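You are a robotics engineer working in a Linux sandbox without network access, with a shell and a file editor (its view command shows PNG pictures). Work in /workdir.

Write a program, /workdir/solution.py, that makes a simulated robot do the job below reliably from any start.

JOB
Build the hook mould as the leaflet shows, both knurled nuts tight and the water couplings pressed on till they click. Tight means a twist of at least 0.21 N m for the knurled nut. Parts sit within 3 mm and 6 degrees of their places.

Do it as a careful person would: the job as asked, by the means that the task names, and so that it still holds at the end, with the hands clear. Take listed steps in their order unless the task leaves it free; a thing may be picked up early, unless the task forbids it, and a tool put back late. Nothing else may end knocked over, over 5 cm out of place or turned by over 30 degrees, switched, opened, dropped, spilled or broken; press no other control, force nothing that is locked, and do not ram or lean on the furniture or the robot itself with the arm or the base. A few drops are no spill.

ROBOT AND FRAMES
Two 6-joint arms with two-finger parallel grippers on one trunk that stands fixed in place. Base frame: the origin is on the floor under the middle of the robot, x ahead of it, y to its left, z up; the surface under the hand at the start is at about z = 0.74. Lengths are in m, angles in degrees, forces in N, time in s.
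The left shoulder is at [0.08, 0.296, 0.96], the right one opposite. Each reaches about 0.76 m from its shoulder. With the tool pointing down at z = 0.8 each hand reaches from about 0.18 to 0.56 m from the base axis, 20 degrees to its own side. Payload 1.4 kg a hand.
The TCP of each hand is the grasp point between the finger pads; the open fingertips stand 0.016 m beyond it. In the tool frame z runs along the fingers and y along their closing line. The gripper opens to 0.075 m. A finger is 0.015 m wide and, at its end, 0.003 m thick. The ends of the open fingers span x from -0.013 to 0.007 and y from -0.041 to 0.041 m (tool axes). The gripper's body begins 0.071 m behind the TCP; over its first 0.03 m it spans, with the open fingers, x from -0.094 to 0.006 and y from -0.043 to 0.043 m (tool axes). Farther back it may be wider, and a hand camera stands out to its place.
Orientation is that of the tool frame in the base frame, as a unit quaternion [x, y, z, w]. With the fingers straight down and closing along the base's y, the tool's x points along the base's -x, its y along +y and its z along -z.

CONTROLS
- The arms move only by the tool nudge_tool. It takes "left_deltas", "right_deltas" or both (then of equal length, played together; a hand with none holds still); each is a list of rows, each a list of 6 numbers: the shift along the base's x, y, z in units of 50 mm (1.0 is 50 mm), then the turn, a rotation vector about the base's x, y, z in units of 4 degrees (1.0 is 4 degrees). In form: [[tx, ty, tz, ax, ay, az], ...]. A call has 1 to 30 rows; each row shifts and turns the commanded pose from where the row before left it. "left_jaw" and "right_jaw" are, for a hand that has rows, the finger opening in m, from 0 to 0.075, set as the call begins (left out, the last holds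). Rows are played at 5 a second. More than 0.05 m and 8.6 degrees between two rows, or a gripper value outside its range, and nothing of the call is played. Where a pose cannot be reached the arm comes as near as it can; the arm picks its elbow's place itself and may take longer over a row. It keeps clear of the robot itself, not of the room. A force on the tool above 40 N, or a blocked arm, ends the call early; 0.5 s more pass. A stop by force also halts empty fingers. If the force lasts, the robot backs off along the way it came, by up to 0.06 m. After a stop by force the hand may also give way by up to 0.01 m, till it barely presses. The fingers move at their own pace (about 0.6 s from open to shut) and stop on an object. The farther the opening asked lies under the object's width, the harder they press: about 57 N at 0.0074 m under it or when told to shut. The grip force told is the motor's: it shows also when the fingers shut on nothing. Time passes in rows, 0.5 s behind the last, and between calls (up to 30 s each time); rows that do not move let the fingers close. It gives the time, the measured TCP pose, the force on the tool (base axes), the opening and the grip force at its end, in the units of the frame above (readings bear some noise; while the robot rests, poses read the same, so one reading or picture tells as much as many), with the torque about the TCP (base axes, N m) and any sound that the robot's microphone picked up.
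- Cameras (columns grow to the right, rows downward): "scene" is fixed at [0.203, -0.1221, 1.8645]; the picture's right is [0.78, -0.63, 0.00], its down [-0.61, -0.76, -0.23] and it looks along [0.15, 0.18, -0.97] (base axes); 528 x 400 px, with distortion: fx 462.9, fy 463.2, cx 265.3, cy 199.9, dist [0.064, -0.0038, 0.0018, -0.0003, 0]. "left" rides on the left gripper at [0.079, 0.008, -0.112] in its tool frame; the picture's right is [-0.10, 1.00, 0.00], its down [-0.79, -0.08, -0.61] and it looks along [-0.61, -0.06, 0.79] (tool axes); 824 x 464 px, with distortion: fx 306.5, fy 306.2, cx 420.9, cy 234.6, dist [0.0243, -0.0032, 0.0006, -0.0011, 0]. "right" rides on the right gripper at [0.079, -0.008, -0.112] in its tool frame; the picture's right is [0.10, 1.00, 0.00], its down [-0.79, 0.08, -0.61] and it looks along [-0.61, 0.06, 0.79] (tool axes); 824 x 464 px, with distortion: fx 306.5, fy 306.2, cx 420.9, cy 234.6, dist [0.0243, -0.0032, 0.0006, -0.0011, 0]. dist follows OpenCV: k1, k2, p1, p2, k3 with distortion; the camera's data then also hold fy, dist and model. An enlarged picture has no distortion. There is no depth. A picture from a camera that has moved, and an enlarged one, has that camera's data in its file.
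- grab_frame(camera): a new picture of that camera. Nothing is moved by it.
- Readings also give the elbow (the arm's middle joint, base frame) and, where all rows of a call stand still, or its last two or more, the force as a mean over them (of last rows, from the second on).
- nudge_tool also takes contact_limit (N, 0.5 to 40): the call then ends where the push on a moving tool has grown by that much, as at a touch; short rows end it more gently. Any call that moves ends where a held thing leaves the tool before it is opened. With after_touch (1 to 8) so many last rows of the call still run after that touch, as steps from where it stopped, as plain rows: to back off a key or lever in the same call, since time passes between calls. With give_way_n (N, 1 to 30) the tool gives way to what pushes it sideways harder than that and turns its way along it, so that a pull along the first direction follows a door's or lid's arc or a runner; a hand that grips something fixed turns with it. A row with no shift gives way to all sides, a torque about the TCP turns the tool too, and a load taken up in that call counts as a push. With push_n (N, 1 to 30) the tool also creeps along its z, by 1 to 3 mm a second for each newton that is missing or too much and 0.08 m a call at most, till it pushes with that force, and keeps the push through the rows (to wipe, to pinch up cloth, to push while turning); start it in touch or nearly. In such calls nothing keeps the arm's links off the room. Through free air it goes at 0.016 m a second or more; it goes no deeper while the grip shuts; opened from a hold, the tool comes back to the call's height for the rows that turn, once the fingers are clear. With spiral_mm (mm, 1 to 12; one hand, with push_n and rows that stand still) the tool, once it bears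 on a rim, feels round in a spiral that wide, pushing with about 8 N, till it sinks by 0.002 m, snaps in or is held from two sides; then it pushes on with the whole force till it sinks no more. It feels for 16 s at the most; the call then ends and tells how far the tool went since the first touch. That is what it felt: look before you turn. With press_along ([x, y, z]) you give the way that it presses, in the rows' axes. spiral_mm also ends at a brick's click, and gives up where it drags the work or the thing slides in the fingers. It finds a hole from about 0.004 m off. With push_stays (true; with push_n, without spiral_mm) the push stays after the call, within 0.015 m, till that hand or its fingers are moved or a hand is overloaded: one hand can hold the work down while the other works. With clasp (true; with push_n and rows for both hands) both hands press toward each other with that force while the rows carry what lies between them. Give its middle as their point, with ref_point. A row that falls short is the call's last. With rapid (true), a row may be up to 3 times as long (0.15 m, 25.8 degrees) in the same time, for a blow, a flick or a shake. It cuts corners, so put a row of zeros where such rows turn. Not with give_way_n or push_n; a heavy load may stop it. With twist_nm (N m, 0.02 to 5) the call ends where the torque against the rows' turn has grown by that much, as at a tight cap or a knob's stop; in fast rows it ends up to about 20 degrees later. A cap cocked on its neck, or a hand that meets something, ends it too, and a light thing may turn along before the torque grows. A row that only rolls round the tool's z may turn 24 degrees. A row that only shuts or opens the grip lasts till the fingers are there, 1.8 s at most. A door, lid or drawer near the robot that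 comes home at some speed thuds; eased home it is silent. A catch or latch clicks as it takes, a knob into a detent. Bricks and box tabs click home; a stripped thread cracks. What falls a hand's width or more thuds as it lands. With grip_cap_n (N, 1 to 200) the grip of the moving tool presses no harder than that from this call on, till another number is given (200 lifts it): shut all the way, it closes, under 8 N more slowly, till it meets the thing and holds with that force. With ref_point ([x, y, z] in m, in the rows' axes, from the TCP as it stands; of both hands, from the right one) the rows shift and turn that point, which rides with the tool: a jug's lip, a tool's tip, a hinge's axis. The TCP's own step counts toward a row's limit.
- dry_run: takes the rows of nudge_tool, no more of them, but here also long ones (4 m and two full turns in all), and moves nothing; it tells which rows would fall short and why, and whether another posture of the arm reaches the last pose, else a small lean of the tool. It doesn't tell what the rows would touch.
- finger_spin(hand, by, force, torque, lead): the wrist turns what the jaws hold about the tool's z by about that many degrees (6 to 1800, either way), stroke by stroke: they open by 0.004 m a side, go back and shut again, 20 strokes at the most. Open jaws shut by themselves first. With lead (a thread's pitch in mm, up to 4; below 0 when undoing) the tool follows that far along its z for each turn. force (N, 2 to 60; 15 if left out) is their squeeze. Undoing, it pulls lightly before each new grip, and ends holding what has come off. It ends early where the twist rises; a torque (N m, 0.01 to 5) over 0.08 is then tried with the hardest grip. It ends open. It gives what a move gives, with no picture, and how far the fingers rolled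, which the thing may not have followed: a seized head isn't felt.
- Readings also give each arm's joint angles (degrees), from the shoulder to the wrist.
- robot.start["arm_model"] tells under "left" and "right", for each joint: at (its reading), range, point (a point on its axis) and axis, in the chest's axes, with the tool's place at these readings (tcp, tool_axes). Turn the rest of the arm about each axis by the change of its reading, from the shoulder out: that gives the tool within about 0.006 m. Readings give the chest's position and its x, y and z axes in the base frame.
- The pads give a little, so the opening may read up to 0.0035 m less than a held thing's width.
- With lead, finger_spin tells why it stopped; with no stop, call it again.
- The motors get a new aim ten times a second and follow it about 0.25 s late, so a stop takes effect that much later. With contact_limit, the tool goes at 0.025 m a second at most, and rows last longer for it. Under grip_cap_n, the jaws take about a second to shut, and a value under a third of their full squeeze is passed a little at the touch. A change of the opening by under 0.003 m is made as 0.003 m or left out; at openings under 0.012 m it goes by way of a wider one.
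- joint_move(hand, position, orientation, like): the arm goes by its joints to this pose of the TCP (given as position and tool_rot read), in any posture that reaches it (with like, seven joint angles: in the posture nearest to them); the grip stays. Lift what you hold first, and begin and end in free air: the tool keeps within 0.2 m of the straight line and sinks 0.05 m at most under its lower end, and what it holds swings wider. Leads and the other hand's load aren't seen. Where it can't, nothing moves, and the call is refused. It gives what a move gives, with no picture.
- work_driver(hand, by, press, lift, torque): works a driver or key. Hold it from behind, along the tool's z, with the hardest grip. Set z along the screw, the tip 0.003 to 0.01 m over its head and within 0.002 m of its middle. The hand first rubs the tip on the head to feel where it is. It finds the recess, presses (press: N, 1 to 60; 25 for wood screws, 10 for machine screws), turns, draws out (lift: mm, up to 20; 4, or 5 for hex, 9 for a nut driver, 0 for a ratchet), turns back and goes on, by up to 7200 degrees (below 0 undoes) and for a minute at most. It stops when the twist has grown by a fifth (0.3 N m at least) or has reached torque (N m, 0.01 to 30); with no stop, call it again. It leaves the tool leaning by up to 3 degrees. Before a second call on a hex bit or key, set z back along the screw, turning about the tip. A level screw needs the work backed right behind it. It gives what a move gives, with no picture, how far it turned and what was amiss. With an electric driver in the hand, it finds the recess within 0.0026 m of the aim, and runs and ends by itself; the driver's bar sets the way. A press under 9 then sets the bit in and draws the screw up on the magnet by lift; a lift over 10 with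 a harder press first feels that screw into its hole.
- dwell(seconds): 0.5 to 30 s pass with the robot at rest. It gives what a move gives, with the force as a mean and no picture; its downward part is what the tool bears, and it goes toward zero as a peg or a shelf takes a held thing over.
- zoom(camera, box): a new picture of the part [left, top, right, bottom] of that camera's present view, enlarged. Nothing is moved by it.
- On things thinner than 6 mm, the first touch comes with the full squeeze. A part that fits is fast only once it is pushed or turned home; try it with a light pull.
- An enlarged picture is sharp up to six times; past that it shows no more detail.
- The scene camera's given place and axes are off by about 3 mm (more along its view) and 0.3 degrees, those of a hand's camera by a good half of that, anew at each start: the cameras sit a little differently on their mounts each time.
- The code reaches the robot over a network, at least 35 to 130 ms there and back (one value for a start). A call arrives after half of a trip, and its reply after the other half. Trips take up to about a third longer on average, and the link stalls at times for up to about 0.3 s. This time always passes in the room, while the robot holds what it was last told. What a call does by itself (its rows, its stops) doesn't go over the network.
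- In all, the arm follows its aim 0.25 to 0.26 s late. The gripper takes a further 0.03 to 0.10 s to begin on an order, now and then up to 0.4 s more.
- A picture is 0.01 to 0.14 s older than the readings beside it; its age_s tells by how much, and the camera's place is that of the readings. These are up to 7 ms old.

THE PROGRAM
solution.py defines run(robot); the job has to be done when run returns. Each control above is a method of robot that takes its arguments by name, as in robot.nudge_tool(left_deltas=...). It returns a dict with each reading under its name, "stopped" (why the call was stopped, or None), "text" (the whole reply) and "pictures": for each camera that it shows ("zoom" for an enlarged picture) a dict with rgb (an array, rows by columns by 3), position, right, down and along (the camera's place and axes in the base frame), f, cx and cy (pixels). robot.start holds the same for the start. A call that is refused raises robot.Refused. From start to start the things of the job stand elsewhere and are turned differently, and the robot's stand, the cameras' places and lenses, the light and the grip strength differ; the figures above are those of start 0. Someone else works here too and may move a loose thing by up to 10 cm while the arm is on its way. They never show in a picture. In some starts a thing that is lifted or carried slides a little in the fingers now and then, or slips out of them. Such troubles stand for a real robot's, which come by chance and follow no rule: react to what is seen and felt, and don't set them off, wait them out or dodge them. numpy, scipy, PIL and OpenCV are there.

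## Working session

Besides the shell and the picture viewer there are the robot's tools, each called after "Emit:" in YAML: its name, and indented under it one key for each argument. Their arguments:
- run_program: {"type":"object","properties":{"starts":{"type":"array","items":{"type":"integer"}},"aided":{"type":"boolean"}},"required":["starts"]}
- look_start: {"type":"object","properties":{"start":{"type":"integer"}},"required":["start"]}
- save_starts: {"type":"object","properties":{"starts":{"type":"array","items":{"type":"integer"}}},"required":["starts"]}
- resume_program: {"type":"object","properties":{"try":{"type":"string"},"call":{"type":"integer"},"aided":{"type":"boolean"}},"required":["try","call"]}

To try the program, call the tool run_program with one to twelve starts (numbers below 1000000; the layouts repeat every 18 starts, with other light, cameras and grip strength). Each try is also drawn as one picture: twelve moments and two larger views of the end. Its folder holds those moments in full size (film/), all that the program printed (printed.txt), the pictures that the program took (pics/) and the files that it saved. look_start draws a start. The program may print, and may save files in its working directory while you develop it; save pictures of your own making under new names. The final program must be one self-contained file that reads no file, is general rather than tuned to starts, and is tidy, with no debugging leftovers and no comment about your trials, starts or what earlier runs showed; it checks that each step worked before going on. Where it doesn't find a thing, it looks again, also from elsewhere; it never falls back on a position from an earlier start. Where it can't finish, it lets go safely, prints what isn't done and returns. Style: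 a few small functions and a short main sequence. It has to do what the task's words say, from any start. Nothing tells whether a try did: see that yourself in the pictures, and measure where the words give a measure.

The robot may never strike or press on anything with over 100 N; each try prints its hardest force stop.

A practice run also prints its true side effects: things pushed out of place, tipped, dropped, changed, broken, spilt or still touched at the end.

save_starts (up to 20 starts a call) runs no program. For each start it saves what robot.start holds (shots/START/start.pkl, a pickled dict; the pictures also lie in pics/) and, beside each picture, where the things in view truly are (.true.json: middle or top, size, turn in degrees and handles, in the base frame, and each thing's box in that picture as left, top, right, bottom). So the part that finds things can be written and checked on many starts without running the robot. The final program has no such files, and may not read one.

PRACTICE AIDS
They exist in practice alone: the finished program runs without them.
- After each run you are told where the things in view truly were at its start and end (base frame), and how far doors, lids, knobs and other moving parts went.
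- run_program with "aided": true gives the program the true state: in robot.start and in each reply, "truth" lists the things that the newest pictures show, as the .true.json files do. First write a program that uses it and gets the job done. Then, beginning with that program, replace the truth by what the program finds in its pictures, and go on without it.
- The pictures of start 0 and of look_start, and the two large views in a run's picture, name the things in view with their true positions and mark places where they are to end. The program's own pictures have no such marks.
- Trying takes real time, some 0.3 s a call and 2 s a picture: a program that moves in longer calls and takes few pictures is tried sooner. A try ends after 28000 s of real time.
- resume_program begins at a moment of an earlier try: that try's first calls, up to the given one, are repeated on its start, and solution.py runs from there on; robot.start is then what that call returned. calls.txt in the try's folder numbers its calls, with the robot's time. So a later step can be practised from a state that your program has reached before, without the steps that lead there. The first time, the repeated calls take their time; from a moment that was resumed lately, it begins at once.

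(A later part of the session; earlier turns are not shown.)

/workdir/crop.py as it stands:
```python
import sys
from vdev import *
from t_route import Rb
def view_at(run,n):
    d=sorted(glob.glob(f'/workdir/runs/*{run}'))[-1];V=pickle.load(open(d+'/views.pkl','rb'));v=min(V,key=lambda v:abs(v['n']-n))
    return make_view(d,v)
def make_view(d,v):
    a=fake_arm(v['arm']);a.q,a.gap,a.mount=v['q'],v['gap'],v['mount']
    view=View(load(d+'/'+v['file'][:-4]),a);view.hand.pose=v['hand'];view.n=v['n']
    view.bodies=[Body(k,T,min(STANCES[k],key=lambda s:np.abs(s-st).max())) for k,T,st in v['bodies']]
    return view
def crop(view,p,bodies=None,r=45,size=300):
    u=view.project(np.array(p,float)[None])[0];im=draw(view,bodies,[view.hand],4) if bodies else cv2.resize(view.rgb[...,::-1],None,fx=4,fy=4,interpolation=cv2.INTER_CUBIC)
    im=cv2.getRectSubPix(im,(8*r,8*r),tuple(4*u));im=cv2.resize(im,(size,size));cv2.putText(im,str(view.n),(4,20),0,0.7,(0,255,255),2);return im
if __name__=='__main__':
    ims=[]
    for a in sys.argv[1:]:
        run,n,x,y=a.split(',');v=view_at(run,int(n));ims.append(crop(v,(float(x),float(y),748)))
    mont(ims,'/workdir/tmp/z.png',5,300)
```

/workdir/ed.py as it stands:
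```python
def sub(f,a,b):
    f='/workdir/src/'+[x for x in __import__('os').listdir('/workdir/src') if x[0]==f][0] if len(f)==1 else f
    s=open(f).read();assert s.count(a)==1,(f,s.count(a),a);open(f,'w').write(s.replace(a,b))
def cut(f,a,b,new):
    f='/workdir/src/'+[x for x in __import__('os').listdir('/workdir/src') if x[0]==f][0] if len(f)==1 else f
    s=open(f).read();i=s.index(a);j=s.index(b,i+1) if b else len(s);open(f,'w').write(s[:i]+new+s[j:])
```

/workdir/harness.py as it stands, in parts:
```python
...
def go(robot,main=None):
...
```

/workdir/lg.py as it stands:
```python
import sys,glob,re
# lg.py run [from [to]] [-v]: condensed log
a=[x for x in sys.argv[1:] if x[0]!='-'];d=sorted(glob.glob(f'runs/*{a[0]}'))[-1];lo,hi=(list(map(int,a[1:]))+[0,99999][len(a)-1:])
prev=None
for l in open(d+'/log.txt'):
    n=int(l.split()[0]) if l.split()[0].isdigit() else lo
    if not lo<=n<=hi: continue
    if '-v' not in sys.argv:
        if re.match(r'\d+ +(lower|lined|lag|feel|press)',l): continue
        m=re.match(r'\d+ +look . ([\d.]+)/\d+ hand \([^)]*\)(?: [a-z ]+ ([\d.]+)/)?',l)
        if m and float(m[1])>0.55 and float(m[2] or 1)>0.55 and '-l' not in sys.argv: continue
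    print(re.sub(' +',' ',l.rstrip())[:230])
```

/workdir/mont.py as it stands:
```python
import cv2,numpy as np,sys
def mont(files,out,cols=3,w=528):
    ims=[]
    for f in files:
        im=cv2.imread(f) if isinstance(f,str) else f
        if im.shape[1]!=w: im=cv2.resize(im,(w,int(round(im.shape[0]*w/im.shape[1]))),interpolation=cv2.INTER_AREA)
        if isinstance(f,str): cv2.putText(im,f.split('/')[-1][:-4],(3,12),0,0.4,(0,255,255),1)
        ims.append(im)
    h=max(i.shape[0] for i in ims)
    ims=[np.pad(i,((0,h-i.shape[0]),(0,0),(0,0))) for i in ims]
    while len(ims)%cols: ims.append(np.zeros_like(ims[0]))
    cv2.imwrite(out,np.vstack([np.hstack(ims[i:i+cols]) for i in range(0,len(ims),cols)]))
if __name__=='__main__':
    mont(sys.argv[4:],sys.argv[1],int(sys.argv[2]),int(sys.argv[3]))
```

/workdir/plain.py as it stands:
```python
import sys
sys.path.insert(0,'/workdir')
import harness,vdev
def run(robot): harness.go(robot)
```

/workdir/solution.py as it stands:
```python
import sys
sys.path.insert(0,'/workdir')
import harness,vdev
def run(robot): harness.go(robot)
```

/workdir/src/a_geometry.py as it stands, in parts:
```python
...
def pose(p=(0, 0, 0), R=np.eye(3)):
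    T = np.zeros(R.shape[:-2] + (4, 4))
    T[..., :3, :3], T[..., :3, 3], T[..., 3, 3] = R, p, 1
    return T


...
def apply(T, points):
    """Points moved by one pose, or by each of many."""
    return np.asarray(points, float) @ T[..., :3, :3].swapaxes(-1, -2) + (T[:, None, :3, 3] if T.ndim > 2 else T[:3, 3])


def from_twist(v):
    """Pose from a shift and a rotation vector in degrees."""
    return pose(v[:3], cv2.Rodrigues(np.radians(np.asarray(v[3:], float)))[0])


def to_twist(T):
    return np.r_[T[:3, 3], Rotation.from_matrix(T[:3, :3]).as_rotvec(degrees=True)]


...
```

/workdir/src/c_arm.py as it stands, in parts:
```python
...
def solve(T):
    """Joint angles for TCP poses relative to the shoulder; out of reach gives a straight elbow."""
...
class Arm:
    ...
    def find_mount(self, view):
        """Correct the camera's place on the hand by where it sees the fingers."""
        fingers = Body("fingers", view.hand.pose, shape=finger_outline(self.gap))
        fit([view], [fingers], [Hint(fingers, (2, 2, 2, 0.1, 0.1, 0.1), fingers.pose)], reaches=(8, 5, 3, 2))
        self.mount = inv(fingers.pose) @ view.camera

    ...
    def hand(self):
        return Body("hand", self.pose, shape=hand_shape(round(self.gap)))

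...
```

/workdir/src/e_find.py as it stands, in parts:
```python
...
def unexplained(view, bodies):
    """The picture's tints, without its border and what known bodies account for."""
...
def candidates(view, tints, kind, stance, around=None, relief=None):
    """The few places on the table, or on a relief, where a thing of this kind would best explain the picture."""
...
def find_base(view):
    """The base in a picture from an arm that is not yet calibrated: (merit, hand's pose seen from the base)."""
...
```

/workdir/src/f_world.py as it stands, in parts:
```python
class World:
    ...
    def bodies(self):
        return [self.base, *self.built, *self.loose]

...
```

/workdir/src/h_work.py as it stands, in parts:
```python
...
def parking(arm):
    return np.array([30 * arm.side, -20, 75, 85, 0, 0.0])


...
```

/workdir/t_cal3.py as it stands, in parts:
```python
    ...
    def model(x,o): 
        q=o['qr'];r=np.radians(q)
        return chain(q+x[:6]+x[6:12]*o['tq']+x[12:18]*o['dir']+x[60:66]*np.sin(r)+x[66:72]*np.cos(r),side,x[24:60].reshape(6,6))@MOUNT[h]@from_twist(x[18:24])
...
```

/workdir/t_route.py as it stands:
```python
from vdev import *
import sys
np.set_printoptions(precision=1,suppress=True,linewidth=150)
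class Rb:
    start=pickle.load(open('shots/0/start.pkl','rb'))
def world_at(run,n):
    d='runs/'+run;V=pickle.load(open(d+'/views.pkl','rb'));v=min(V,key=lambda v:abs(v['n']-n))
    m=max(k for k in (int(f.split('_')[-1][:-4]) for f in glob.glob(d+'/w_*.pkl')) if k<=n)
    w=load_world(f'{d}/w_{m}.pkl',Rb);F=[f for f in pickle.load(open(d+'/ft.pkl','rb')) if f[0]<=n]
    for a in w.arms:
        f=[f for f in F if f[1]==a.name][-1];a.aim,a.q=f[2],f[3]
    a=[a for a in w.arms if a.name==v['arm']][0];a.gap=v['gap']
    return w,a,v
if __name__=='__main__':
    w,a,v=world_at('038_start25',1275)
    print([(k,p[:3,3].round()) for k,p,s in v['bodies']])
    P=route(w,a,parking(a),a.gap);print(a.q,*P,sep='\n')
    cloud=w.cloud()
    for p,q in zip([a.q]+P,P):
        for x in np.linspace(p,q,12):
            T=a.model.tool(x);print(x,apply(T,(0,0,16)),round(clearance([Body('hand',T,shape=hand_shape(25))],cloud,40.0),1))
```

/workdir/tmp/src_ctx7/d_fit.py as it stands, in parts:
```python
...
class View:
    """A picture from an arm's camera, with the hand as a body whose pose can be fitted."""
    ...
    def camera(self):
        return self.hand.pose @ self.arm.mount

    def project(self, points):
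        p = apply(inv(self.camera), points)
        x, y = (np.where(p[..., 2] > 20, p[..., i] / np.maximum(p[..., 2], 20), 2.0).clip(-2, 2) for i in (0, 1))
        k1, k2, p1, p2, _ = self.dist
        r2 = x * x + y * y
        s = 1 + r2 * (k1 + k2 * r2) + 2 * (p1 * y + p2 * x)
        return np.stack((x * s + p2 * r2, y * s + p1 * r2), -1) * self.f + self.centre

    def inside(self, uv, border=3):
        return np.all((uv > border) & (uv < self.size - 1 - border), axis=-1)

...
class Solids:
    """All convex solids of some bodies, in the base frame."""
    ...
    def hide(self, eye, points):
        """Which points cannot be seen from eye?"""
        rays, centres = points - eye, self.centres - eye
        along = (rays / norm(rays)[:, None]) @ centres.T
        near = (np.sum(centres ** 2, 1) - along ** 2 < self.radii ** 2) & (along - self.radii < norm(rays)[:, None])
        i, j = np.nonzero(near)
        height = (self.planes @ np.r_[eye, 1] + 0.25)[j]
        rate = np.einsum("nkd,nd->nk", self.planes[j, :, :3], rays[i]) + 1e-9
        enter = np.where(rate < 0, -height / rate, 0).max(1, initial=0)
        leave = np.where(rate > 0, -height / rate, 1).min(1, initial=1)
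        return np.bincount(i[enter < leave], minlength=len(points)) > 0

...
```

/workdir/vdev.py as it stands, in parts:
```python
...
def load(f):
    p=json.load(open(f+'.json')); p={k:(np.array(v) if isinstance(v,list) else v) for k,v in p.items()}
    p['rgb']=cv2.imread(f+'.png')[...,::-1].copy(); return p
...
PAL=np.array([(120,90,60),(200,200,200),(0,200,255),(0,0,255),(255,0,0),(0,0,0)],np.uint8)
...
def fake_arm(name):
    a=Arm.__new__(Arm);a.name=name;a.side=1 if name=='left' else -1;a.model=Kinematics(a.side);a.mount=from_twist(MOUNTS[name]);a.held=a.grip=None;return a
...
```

```bash
cd /workdir && python lg.py 044_start243 -v | head; P=runs/044_start241/pics; Q=runs/044_start243/pics; python mont.py tmp/z.png 3 560 $P/021_right.png $P/028_right.png $P/030_right.png $P/032_right.png $P/016_left.png $P/000_scene.png $(ls $Q/*_left.png | sed -n '2p;6p;7p')
```

```text
15 look l 0.73/226 hand (-6.9 1.4 -4.7 0.3 1.6 -0.0)
15 look l 0.73/873 hand (1.7 -0.9 -0.7 -0.0 -0.0 0.1)
15 look l 0.70/910 hand (3.2 -0.3 -0.1 0.4 -0.3 0.0)
15 look l 0.72/939 hand (1.2 -0.8 -0.7 0.1 0.2 0.1)
15 look l 0.78/1086 hand (0.3 2.3 -0.6 0.0 0.3 -0.1)
15 look l 0.70/599 hand (-0.0 0.4 -0.2 -0.0 0.1 0.0)
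69 PRINT Not done: everything, as the mould base was not found
69 rss 205
69 END cpu 15.54
```

View /workdir/tmp/z.png

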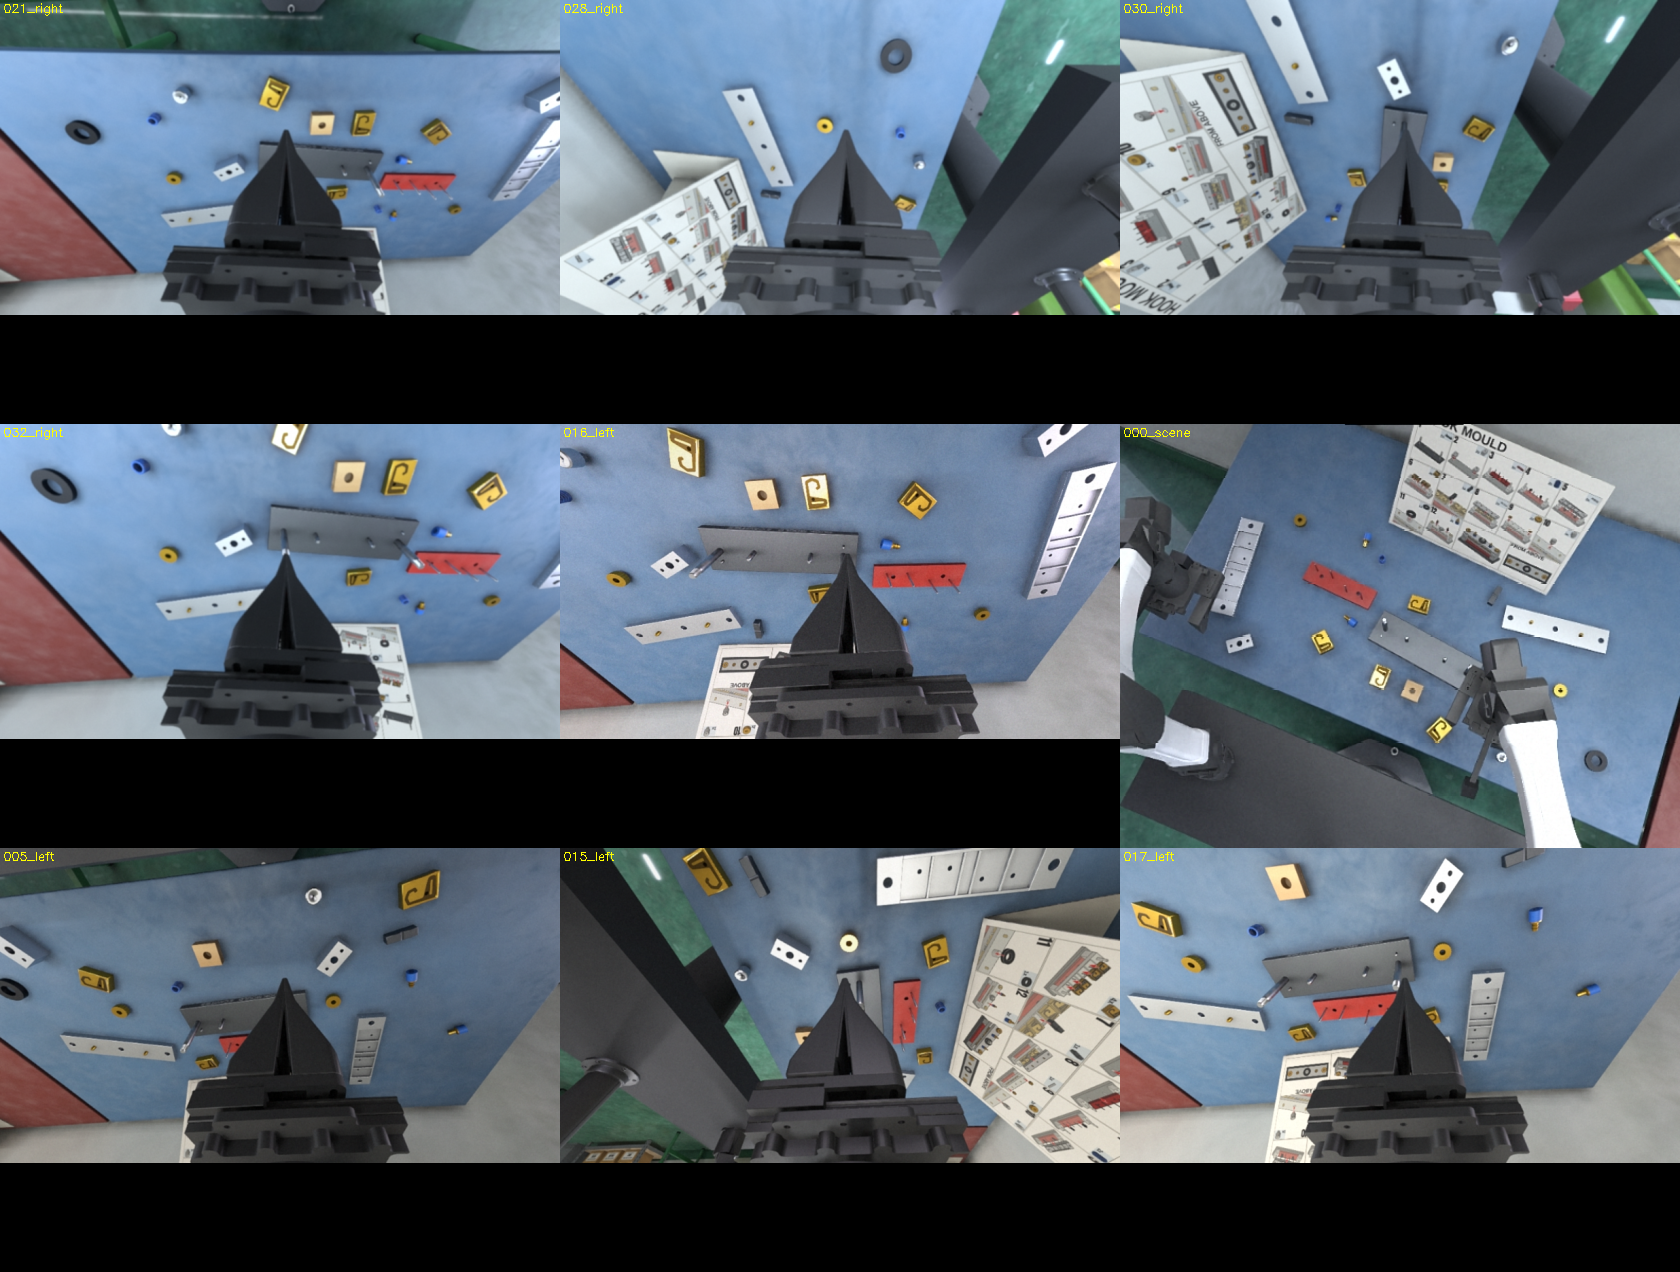

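```bash
cd /workdir && cat > t_base.py <<'EOF'
from vdev import *
def cam_view(d,f,arm):
    p=load(f'{d}/pics/{f}');a=fake_arm(arm)
    cam=pose(p['position']*1000,np.c_[p['right'],p['down'],p['along']])
    a.q=solve(inv(a.model.shoulder)@cam@inv(a.mount));a.gap=0
    return View(p,a)
if __name__=='__main__':
  ims=[]
  for d,fs in (('runs/044_start241',['032_right','016_left']),('runs/044_start243',[os.path.basename(sorted(glob.glob('runs/044_start243/pics/*_right.png'))[6])[:-4]])):
    for f in fs:
        v=cam_view(d,f,f.split('_')[1]);ims+= [v.rgb[...,::-1].copy(),PAL[v.tints]]
        print(f,v.q,find_base(v)[0],len(candidates(v,unexplained(v,[v.hand]),'base',np.eye(4))))
  mont(ims,'tmp/z.png',2,824)
EOF
python t_base.py
```

```text
032_right [28.43 27.95 69.1  82.86 -0.12 28.37] 50.973305010037386 4
016_left [-28.43  27.64  70.82  81.79   0.06 -28.42] 59.412705418198634 4
034_right [28.56 27.2  70.6  82.02  0.16 28.56] 33.63668443381352 4
```

View /workdir/tmp/z.png

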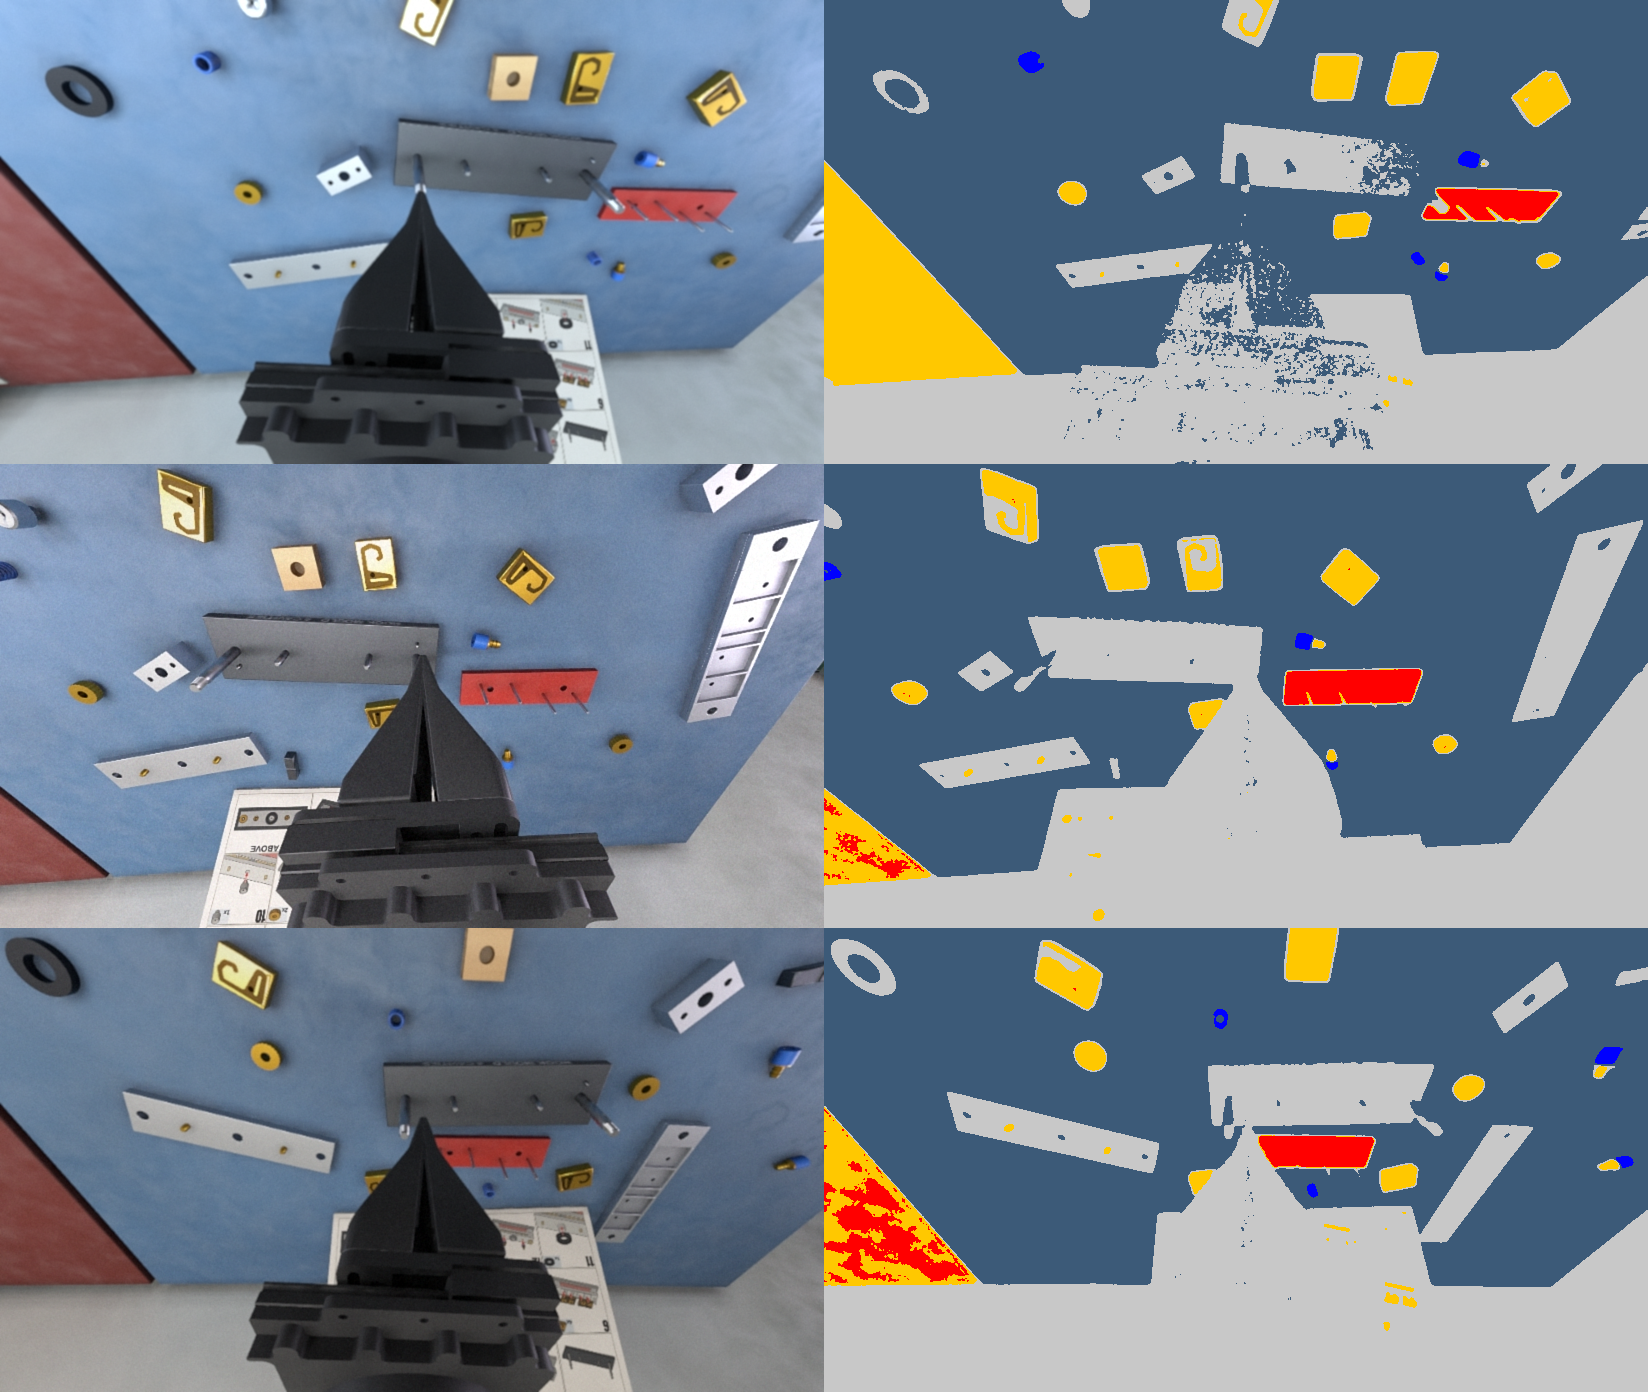

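```bash
cd /workdir && cat > tmp/t1.py <<'EOF'
from t_base import *
for d in sorted(glob.glob('runs/044_*')):
    out=[]
    for n in ('left','right'):
        a=fake_arm(n);a.q=parking(a);a.gap=74.9;a.find_mount(View(load(d+'/pics/000_'+n),a))
        out.append(to_twist(inv(from_twist(MOUNTS[n]))@a.mount))
    print(d,*out)
for d in ('runs/044_start241','runs/044_start243'):
    F=pickle.load(open(d+'/ft.pkl','rb'))
    for f in F[8:20]: print(f[0],f[1],f[2],f[3])
    print(open(d+'/calls.txt').read()[1500:2600])
EOF
PYTHONPATH=. python tmp/t1.py
```

```text
Traceback (most recent call last):
  File "/workdir/tmp/t1.py", line 1, in <module>
    from t_base import *
  File "/workdir/t_base.py", line 1, in <module>
    from vdev import *
  File "/workdir/vdev.py", line 11, in <module>
    for _f in sorted(glob.glob('/workdir/src/*.py')): exec(compile(open(_f).read(),_f,'exec'))
                                                      ~~~~^^^^^^^^^^^^^^^^^^^^^^^^^^^^^^^^^^^^
  File "/workdir/src/a_geometry.py", line 3, in <module>
    import cv2
ModuleNotFoundError: No module named 'cv2'
```

```bash
cd /workdir && echo "PP=$PYTHONPATH"; cp tmp/t1.py t1.py && python t1.py
```

```text
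runs/044_start235 [-2.33 -0.03  1.06  0.   -0.02 -0.01] [ 1.8  -0.4   2.03 -0.01 -0.01 -0.05]
runs/044_start236 [-1.17  0.58 -1.89  0.01  0.02  0.06] [ 1.93 -1.55 -0.51  0.01 -0.02 -0.07]
runs/044_start237 [ 1.93 -1.23 -2.61 -0.02  0.01 -0.01] [ 0.34 -1.01  0.96  0.03 -0.   -0.04]
runs/044_start238 [-0.37  0.6  -2.12  0.01  0.02  0.07] [-0.16 -1.54  0.51  0.01 -0.02 -0.08]
runs/044_start239 [ 0.17 -0.15  0.62  0.02  0.05  0.12] [ 0.26  1.11 -0.4   0.    0.   -0.02]
runs/044_start240 [-0.76  1.42 -3.22 -0.    0.01  0.02] [-0.4  -0.06  0.    0.02  0.01  0.01]
runs/044_start241 [-1.42  0.54  1.48 -0.    0.02  0.06] [ 0.83  0.77 -1.3   0.01  0.01 -0.01]
runs/044_start243 [ 0.71  0.59 -0.43 -0.01 -0.01 -0.03] [-0.24  2.01 -3.56  0.01 -0.   -0.02]
runs/044_start244 [ 1.28 -0.71 -1.64  0.   -0.    0.02] [ 0.69 -0.05  1.1  -0.   -0.01 -0.06]
runs/044_start247 [-0.21  1.12 -3.48 -0.    0.01  0.04] [ 0.1   2.28 -0.53 -0.    0.   -0.02]
runs/044_start250 [-1.07  0.22 -0.79 -0.01 -0.02 -0.03] [-0.79  1.89 -1.34  0.01  0.02  0.02]
runs/044_start251 [-0.56 -0.49  1.11 -0.01  0.02  0.05] [ 1.88 -1.27 -0.65  0.01  0.01 -0.01]
15 left [ 30. -20.  75.  85.   0.   0.] [ 30.27 -19.83  75.25  84.52   0.3    0.32]
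16 right [41.91  9.2  94.63 76.17  0.   41.91] [42.09  8.57 95.03 76.07  0.14 41.75]
18 right [-16.65  -6.08 110.34  75.74  -0.   -16.65] [-17.26  -6.16 110.44  75.4    0.62 -17.15]
20 right [-13.89  23.05  76.76  80.19  -0.   -13.89] [-13.92  22.15  78.32  79.25   0.64 -14.27]
22 right [ -11.61   23.72   75.81   80.47   -0.   -101.61] [ -11.78   23.39   76.11   80.25    0.03 -101.61]
24 right [ 18.53  26.85  71.27  81.88  -0.   -71.47] [ 18.35  26.65  70.89  82.11  -0.31 -71.81]
26 right [28.91 27.56 70.22 82.22  0.   28.91] [28.47 27.74 69.4  82.8  -0.1  28.47]
28 right [-30. -20.  75.  85.   0.   0.] [-29.8  -20.06  75.15  84.64   0.59   0.75]
29 right [45.12 16.2  86.01 77.78  0.   45.12] [44.49 15.05 87.3  77.41  0.08 44.49]
31 right [ -8.16  -5.58 109.9   75.68  -0.    -8.16] [ -8.86  -5.3  108.94  76.37   0.7   -8.63]
33 right [-8.37 23.8  75.7  80.5  -0.   -8.37] [-8.86 23.35 76.2  80.48  0.58 -9.09]
35 right [ -6.16  24.83  74.22  80.95  -0.   -96.16] [ -6.25  24.52  74.38  80.95  -0.02 -95.93]

15 left [ 30. -20.  75.  85.   0.   0.] [ 30.35 -19.63  74.35  85.17   0.44   0.23]
16 right [41.91  9.2  94.63 76.17  0.   41.91] [41.73  8.64 94.93 75.95 -0.03 41.5 ]
18 right [-16.65  -6.08 110.34  75.74  -0.   -16.65] [-16.31  -5.82 110.09  75.53   0.66 -16.43]
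20 right [-13.89  23.05  76.76  80.19  -0.   -13.89] [-14.09  22.62  77.42  79.6    0.5  -14.32]
22 right [ -11.61   23.72   75.81   80.47   -0.   -101.61] [ -11.96   23.49   75.95   80.44   -0.19 -101.47]
24 right [ 18.53  26.85  71.27  81.88  -0.   -71.47] [ 18.42  26.38  71.95  81.47  -0.62 -71.58]
26 right [28.91 27.56 70.22 82.22  0.   28.91] [28.71 27.07 70.84 81.94  0.21 28.71]
28 right [-30. -20.  75.  85.   0.   0.] [-29.81 -19.95  74.93  84.83   0.47   0.02]
29 right [45.12 16.2  86.01 77.78  0.   45.12] [44.98 15.82 86.   77.78  0.08 44.98]
31 right [ -8.16  -5.58 109.9   75.68  -0.    -8.16] [ -8.27  -5.49 109.86  75.66   0.58  -8.04]
33 right [-8.37 23.8  75.7  80.5  -0.   -8.37] [-8.69 23.12 76.67 79.78  0.52 -8.47]
35 right [ -6.16  24.83  74.22  80.95  -0.   -96.16] [ -6.45  24.61  74.34  80.74  -0.2  -95.8 ]
```

```bash
cd /workdir && cat > t1.py <<'EOF'
from t_base import *
import vdev
for d in ('runs/044_start241','runs/044_start243'):
    a=fake_arm('right');a.q=parking(a);a.gap=74.9;a.find_mount(View(load(d+'/pics/000_right'),a))
    fs=sorted(glob.glob(d+'/pics/*_right.png'))[1:]
    for f in fs[5::6]+fs[:2]:
        v=cam_view(d,os.path.basename(f)[:-4],'right');r=[]
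        for m in (v.arm.mount,a.mount):
            v.arm.mount=m;t=time.time()
            r+=[len(candidates(v,unexplained(v,[v.hand]),'base',np.eye(4))),round(find_base(v)[0]),round(time.time()-t,1)]
        print(f,r)
EOF
python t1.py; cat runs/044_start243/calls.txt | sed -n 14,32p | cut -c1-200
```

```text
runs/044_start241/pics/032_right.png [4, 51, 1.3, 4, 51, 1.3]
runs/044_start241/pics/048_right.png [4, 0, 1.2, 4, 0, 1.2]
runs/044_start241/pics/064_right.png [4, 0, 1.3, 4, 0, 1.2]
runs/044_start241/pics/080_right.png [4, 1, 1.2, 4, 3, 1.2]
runs/044_start241/pics/021_right.png [4, 0, 1.3, 4, 0, 1.4]
runs/044_start241/pics/023_right.png [4, 0, 1.3, 4, 0, 1.1]
runs/044_start243/pics/034_right.png [4, 33, 1.3, 4, 33, 1.3]
runs/044_start243/pics/050_right.png [4, 45, 1.2, 4, 46, 1.3]
runs/044_start243/pics/066_right.png [4, 45, 1.3, 4, 46, 1.3]
runs/044_start243/pics/081_right.png [4, 46, 1.3, 4, 46, 1.3]
runs/044_start243/pics/022_right.png [4, 0, 1.2, 4, 0, 1.3]
runs/044_start243/pics/024_right.png [4, 32, 1.3, 4, 32, 1.3]
14 21.1 s grab_frame
15 24.1 s nudge_tool
16 35.0 s nudge_tool
17 35.2 s grab_frame
18 37.6 s nudge_tool
19 37.8 s grab_frame
20 39.5 s nudge_tool
21 39.6 s grab_frame
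22 42.5 s nudge_tool
23 42.6 s grab_frame
24 44.5 s nudge_tool
25 44.6 s grab_frame
26 47.5 s nudge_tool
27 47.6 s grab_frame
28 50.7 s nudge_tool
29 55.2 s nudge_tool
30 55.3 s grab_frame
31 57.8 s nudge_tool
32 57.9 s grab_frame
```

```bash
cd /workdir && cat > t1.py <<'EOF'
from t_base import *
import vdev
for d,f,n in (('runs/044_start241','032_right',26),('runs/044_start243','034_right',26)):
    a=fake_arm('right');F=pickle.load(open(d+'/ft.pkl','rb'));a.q=F[1][3];a.gap=74.9;a.find_mount(View(load(d+'/pics/000_right'),a))
    a.q=[x for x in F if x[0]==n][0][3]
    for gap in (0,1,2,3):
      for rep in range(2):
        a.gap=gap;v=View(load(d+'/pics/'+f),a);t=time.time()
        print(d,gap,len(candidates(v,unexplained(v,[v.hand]),'base',np.eye(4))),round(find_base(v)[0]),round(time.time()-t,1))
EOF
python t1.py; cat runs/044_start243/printed.txt; python - <<'EOF'
import json
print(json.load(open('/workdir/runs/044_start243/pics/034_right.json')))
print(json.load(open('/workdir/runs/044_start243/pics/000_right.json')))
EOF
```

```text
runs/044_start241 0 4 0 1.6
runs/044_start241 0 4 0 1.5
runs/044_start241 1 4 0 1.4
runs/044_start241 1 4 0 1.3
runs/044_start241 2 4 51 1.5
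runs/044_start241 2 4 51 1.4
runs/044_start241 3 4 0 1.4
runs/044_start241 3 4 51 1.4
runs/044_start243 0 4 34 1.5
runs/044_start243 0 4 34 1.4
runs/044_start243 1 4 33 1.4
runs/044_start243 1 4 33 1.4
runs/044_start243 2 4 32 1.5
runs/044_start243 2 4 32 1.4
runs/044_start243 3 4 32 1.5
runs/044_start243 3 4 32 1.4
69 Not done: everything, as the mould base was not found
{'position': [0.2813, -0.1205, 1.0922], 'right': [-0.0968, 0.9953, -0.0014], 'down': [0.7845, 0.0772, 0.6153], 'along': [0.6125, 0.0585, -0.7883], 'f': 306.5, 'cx': 420.9, 'cy': 234.6, 'fy': 306.2, 'dist': [0.0243, -0.0032, 0.0006, -0.0011, 0], 'model': 'radial', 'age_s': 0.093}
{'position': [0.2325, -0.1289, 1.0745], 'right': [-0.0988, 0.9951, 0.006], 'down': [0.789, 0.0746, 0.6098], 'along': [0.6064, 0.065, -0.7925], 'f': 306.5, 'cx': 420.9, 'cy': 234.6, 'fy': 306.2, 'dist': [0.0243, -0.0032, 0.0006, -0.0011, 0], 'model': 'radial', 'age_s': 0.1}
```

```bash
cd /workdir && cat > dbg.py <<'EOF'
import sys
sys.path.insert(0,'/workdir')
import harness,vdev
from vdev import *
_f=vdev.find_base
def fb(view):
    t=time.process_time();r=_f(view)
    print(view.arm.name,round(r[0]),round(time.process_time()-t,1),view.q,view.arm.gap,view.camera[:3,3],to_twist(inv(from_twist(MOUNTS[view.arm.name]))@view.arm.mount),np.bincount(view.tints.ravel()),np.bincount(unexplained(view,[view.hand]).ravel()))
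    if view.arm.name=='right' and abs(view.q[0]-29)<2: pickle.dump(dict(rgb=view.rgb,q=view.q,hand=view.hand.pose,mount=view.arm.mount,un=unexplained(view,[view.hand])),open('dbg.pkl','wb'))
    return r
vdev.find_base=fb
def run(robot): harness.CAP=30; harness.go(robot)
EOF
cp dbg.py solution.py
```

```text
(no output)
```

Emit:
run_program:
  starts: [243]
  aided: true

```text
start 243: the program ran to its end; ended at 57 s after 31 calls; force stops 0; side effects: none; picture: runs/045_start243/film.png
truly, at the start (base frame, m): mould base middle [0.442, -0.017, 0.789], turned 93.0 degrees; spacer block middle [0.327, 0.164, 0.755], turned 51.0 degrees; return spring middle [0.601, 0.009, 0.75], turned 42.0 degrees; spacer block middle [0.255, -0.355, 0.755], turned -64.0 degrees; return spring middle [0.359, -0.133, 0.75], turned 180.0 degrees; ejector plate middle [0.53, -0.01, 0.767], turned -89.0 degrees; pocket plate middle [0.594, 0.246, 0.748], turned -1.0 degrees; cavity insert middle [0.242, 0.285, 0.748], turned -167.0 degrees; cavity insert middle [0.572, 0.134, 0.748], turned 18.0 degrees; cavity insert middle [0.329, -0.277, 0.748], turned 151.0 degrees; cavity insert middle [0.588, -0.154, 0.748], turned -170.0 degrees; runner bar middle [0.304, 0.273, 0.748], turned -167.0 degrees; cover plate middle [0.513, -0.341, 0.751], turned -106.0 degrees; sprue bush middle [0.228, 0.133, 0.755], turned -2.0 degrees; locating ring middle [0.333, -0.459, 0.745], turned 173.0 degrees; knurled nut middle [0.425, 0.167, 0.747], turned -120.0 degrees
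truly, at the end (base frame, m): mould base middle [0.442, -0.017, 0.789], turned 93.0 degrees; spacer block middle [0.327, 0.164, 0.755], turned 51.0 degrees; return spring middle [0.601, 0.009, 0.75], turned 42.0 degrees; spacer block middle [0.255, -0.355, 0.755], turned -64.0 degrees; return spring middle [0.359, -0.133, 0.75], turned 180.0 degrees; ejector plate middle [0.53, -0.01, 0.767], turned -89.0 degrees; pocket plate middle [0.594, 0.246, 0.748], turned -1.0 degrees; cavity insert middle [0.242, 0.285, 0.748], turned -167.0 degrees; cavity insert middle [0.572, 0.134, 0.748], turned 18.0 degrees; cavity insert middle [0.329, -0.277, 0.748], turned 151.0 degrees; cavity insert middle [0.588, -0.154, 0.748], turned -170.0 degrees; runner bar middle [0.304, 0.273, 0.748], turned -167.0 degrees; cover plate middle [0.513, -0.341, 0.751], turned -106.0 degrees; sprue bush middle [0.228, 0.133, 0.755], turned -2.0 degrees; locating ring middle [0.333, -0.459, 0.745], turned 173.0 degrees; knurled nut middle [0.425, 0.167, 0.747], turned -120.0 degrees
left 61 1.2 [-28.73  27.28  70.31  82.1    0.09 -28.5 ] 0.0 [ 281.16  120.23 1094.01] [ 0.72  0.65 -0.84 -0.01 -0.02 -0.04] [218643 145308  13558   3978    849] [213751  82247  13474   3964    849  68051]
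right 0 0.2 [28.75 27.4  70.43 82.08  0.05 28.52] 0.0 [ 280.43 -119.79 1096.35] [-0.24  2.07 -3.97  0.    0.   -0.02] [209657 146960  15731   9188    800] [204803  82645  15537   9160    800  69391]
right 0 0.2 [-16.24  -5.93 110.22  75.49   0.77 -16.01] 0.0 [ 171.6  -376.82 1096.51] [-0.24  2.07 -3.97  0.    0.   -0.02] [165328 132749  68479  15452    328] [160213  70105  68087  15423    328  68180]
right 0 0.2 [-14.13  22.66  77.28  79.62   0.36 -14.25] 0.0 [ 299.15 -400.   1095.89] [-0.24  2.07 -3.97  0.    0.   -0.02] [131441 160844  69855  19599    597] [127143  96203  69361  19599    597  69433]
right 0 0.2 [41.91  8.76 94.76 76.14  0.14 41.91] 0.0 [ 169.33  -99.   1097.31] [-0.24  2.07 -3.97  0.    0.   -0.02] [229594 129035  16458   6749    500] [222322  66387  16319   6701    500  70107]
right 0 0.2 [ 18.53  26.26  72.19  81.24  -0.41 -71.63] 0.0 [ 436.76 -299.93 1095.15] [-0.24  2.07 -3.97  0.    0.   -0.02] [111397 248349  17611   4641    338] [106049 183911  17479   4641    338  69918]
right 0 0.2 [ -12.03   23.34   76.28   80.06   -0.07 -101.63] 0.0 [ 435.74 -502.33 1096.75] [-0.24  2.07 -3.97  0.    0.   -0.02] [146066 225468   9978    759     65] [141290 160821   9898    721     65  69541]
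```

```bash
cd /workdir && cp plain.py solution.py; cat > t1.py <<'EOF'
from t_base import *
import vdev
d='runs/045_start243';D=pickle.load(open(d+'/dbg.pkl','rb'));a=fake_arm('right');a.q,a.gap,a.mount=D['q'],0,D['mount']
v=View(load(sorted(glob.glob(d+'/pics/*_right.png'))[-1][:-4]),a);print(np.abs(v.rgb.astype(int)-D['rgb']).max(), v.hand.pose-D['hand'])
print(len(candidates(v,unexplained(v,[v.hand]),'base',np.eye(4))),round(find_base(v)[0]))
print(D['mount'])
EOF
python t1.py
```

```text
232 [[0. 0. 0. 0.]
 [0. 0. 0. 0.]
 [0. 0. 0. 0.]
 [0. 0. 0. 0.]]
4 0
[[   0.1    -0.79   -0.61   79.77]
 [   1.      0.08    0.06   -8.07]
 [   0.     -0.61    0.79 -116.41]
 [   0.      0.      0.      1.  ]]
```

```bash
cd /workdir && cat > t1.py <<'EOF'
from t_base import *
import vdev
d='runs/045_start243';D=pickle.load(open(d+'/dbg.pkl','rb'));a=fake_arm('right');a.q,a.gap,a.mount=D['q'],0,D['mount']
p=load(d+'/pics/000_right');p['rgb']=D['rgb'];v=View(p,a);un=unexplained(v,[v.hand])
print((un!=D['un']).sum(),len(candidates(v,un,'base',np.eye(4))),round(find_base(v)[0]))
mont([D['rgb'][...,::-1].copy(),PAL[D['un']]],'tmp/z.png',2,600)
print(STANCES['base'],SHAPES['base'].colours)
EOF
python t1.py
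```

```text
0 4 0
[array([[1., 0., 0., 0.],
       [0., 1., 0., 0.],
       [0., 0., 1., 0.],
       [0., 0., 0., 1.]])] (np.int64(1),)
```

```bash
cd /workdir && cat > tmp/e3.py <<'EOF'
from ed import *
sub('d','return np.bincount(i[enter < leave], minlength=len(points)) > 0','return np.bincount(i[(enter > 0) & (enter < leave)], minlength=len(points)) > 0')
EOF
python tmp/e3.py; cat > t_col.py <<'EOF'
from crop import *
from t_base import cam_view
def L(px): 
    px=px.reshape(-1,3).astype(float);r,g,b=px.T;s=px.sum(1)+20
    return np.median((b-r)/s),np.median(np.log((b+3)/(r+3))),np.median(np.log((g+3)/np.sqrt((r+3)*(b+3)))),np.median(s)/3
def at(v,P):
    uv=v.project(P).round().astype(int);ok=v.inside(uv)&~Solids([v.hand]).hide(v.camera[:3,3],P);uv=uv[ok]
    return cv2.GaussianBlur(v.rgb,(0,0),1)[uv[:,1],uv[:,0]]
for d in sorted(glob.glob('runs/04[14]_*')):
    V=pickle.load(open(d+'/views.pkl','rb'))
    for arm in ('left','right'):
        vs=[v for v in V if v['arm']==arm]
        if vs: v=make_view(d,vs[0]);B=v.bodies[0].pose
        elif '241' in d: v=cam_view(d,'032_right','right')
        else: continue
        P=apply(B,np.c_[RANDOM.uniform(-100,100,500),RANDOM.uniform(-30,30,500),np.full(500,16)])
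        sm=cv2.GaussianBlur(v.rgb,(0,0),1)
        tb=sm[:250][v.tints[:250]==BARE]
        print(d[5:],arm[0],'table %.3f %.2f %.2f %3.0f'%L(tb),'| base %.3f %.2f %.2f %3.0f'%L(at(v,P)),'| hand %.3f %.2f %.2f %3.0f'%L(sm[375:455,340:500]))
EOF
python t_col.py
```

```text
041_start202 l table 0.124 0.39 0.01 132 | base 0.028 0.09 -0.00 140 | hand 0.013 0.04 -0.02  74
041_start202 r table 0.108 0.33 -0.00 141 | base 0.011 0.03 -0.01  81 | hand -0.015 -0.05 -0.01  45
041_start204 l table 0.084 0.26 -0.01 133 | base -0.016 -0.05 -0.01 101 | hand -0.027 -0.09 -0.02  53
041_start204 r table 0.101 0.31 -0.00 145 | base 0.008 0.03 -0.02  79 | hand -0.009 -0.03 -0.02  55
041_start206 l table 0.103 0.32 -0.00 126 | base 0.003 0.01 -0.00 104 | hand -0.011 -0.04 -0.01  47
041_start206 r table 0.112 0.35 0.01 128 | base 0.016 0.05 0.00  80 | hand -0.010 -0.03 0.01  44
041_start207 l table 0.099 0.31 0.02 115 | base -0.004 -0.01 0.01  98 | hand -0.009 -0.03 0.02  45
041_start207 r table 0.093 0.29 0.01 137 | base 0.003 0.01 -0.01  97 | hand -0.021 -0.07 0.01  51
041_start209 l table 0.091 0.28 -0.01 144 | base -0.007 -0.02 -0.00 131 | hand -0.022 -0.07 -0.01  62
041_start209 r table 0.130 0.40 0.01 160 | base 0.030 0.09 0.01 123 | hand 0.012 0.04 0.01  56
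041_start210 l table 0.101 0.31 0.01 158 | base 0.002 0.01 0.01 139 | hand -0.013 -0.04 0.01  59
041_start210 r table 0.118 0.37 0.01 150 | base 0.025 0.08 -0.00 106 | hand 0.000 0.00 0.01  49
041_start211 l table 0.094 0.29 -0.01 168 | base -0.008 -0.02 -0.01 130 | hand -0.018 -0.06 -0.01  77
041_start211 r table 0.084 0.26 -0.01 168 | base -0.013 -0.04 -0.02 105 | hand -0.023 -0.08 -0.02  52
041_start212 l table 0.095 0.29 -0.00 135 | base -0.003 -0.01 -0.00 109 | hand -0.018 -0.06 -0.01  52
041_start212 r table 0.119 0.37 0.01 129 | base 0.022 0.07 0.00  81 | hand 0.000 0.00 0.00  36
041_start213 l table 0.114 0.35 0.01 166 | base 0.017 0.05 0.00 173 | hand 0.010 0.03 0.00  61
041_start213 r table 0.129 0.40 0.00 149 | base 0.027 0.08 0.00 125 | hand 0.013 0.04 0.00  39
041_start214 l table 0.117 0.36 -0.01 138 | base 0.025 0.08 -0.01 113 | hand 0.000 0.00 -0.01  57
041_start214 r table 0.121 0.37 -0.02 145 | base 0.025 0.08 -0.05 100 | hand 0.004 0.01 -0.02  56
041_start215 l table 0.107 0.33 0.01 109 | base 0.003 0.01 0.00 116 | hand 0.000 0.00 0.00  41
041_start215 r table 0.082 0.26 0.01 134 | base -0.025 -0.08 0.00 119 | hand -0.036 -0.12 0.00  39
041_start216 l table 0.135 0.41 -0.02 137 | base 0.037 0.11 -0.02 117 | hand 0.026 0.08 -0.03  51
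041_start216 r table 0.114 0.35 -0.00 152 | base 0.016 0.05 -0.02 101 | hand -0.008 -0.03 -0.01  45
044_start235 l table 0.105 0.32 -0.03 148 | base 0.000 0.00 -0.03 121 | hand -0.009 -0.03 -0.04  56
044_start235 r table 0.108 0.33 -0.02 145 | base 0.007 0.02 -0.02  96 | hand 0.000 0.00 -0.02  41
044_start236 l table 0.114 0.35 -0.01 134 | base 0.015 0.05 -0.01  98 | hand 0.000 0.00 -0.02  59
044_start236 r table 0.121 0.38 -0.00 137 | base 0.027 0.08 -0.02  82 | hand 0.009 0.03 -0.01  49
044_start237 l table 0.100 0.31 -0.02 141 | base 0.000 0.00 -0.02 161 | hand -0.015 -0.05 -0.02  62
044_start237 r table 0.118 0.36 -0.00 149 | base 0.013 0.04 -0.01 137 | hand -0.006 -0.02 -0.01  45
044_start238 l table 0.112 0.35 0.01 142 | base 0.018 0.05 0.01 109 | hand 0.005 0.02 0.01  58
044_start238 r table 0.103 0.32 0.00 153 | base 0.007 0.02 -0.01  90 | hand -0.016 -0.05 0.00  44
044_start239 l table 0.110 0.34 0.00 108 | base 0.007 0.02 -0.00 134 | hand -0.008 -0.03 0.00  41
044_start239 r table 0.115 0.35 -0.01 137 | base 0.015 0.04 -0.02 112 | hand -0.010 -0.03 -0.01  43
044_start240 l table 0.102 0.31 0.01 137 | base 0.000 0.00 0.00 102 | hand -0.010 -0.03 0.00  61
044_start240 r table 0.096 0.30 0.01 163 | base 0.000 0.00 -0.01  91 | hand -0.015 -0.05 0.00  65
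044_start241 l table 0.113 0.35 -0.02 147 | base 0.017 0.05 -0.02 123 | hand 0.008 0.02 -0.03  62
044_start241 r table 0.152 0.47 0.01 166 | base 0.060 0.19 0.01 107 | hand 0.046 0.15 0.00  57
044_start243 l table 0.108 0.33 0.01 145 | base 0.007 0.02 0.01 120 | hand 0.000 0.00 0.00  58
044_start244 l table 0.120 0.37 0.01 131 | base 0.022 0.07 0.00  98 | hand 0.000 0.00 0.01  49
044_start244 r table 0.129 0.40 0.01 159 | base 0.032 0.10 -0.00  98 | hand 0.014 0.04 0.01  62
044_start247 l table 0.130 0.41 0.00 132 | base 0.029 0.09 0.00 101 | hand 0.009 0.03 0.00  61
044_start247 r table 0.129 0.40 0.01 157 | base 0.030 0.09 0.00 100 | hand 0.007 0.02 0.01  67
044_start250 l table 0.087 0.27 -0.01 135 | base -0.009 -0.03 -0.01 111 | hand -0.024 -0.08 -0.01  59
044_start250 r table 0.101 0.31 0.00 145 | base 0.012 0.04 -0.03 101 | hand -0.013 -0.04 0.00  65
044_start251 l table 0.146 0.46 -0.00 111 | base 0.048 0.15 -0.01 117 | hand 0.029 0.09 0.00  47
044_start251 r table 0.116 0.36 -0.02 124 | base 0.012 0.04 -0.03 106 | hand -0.016 -0.05 -0.03  37
```

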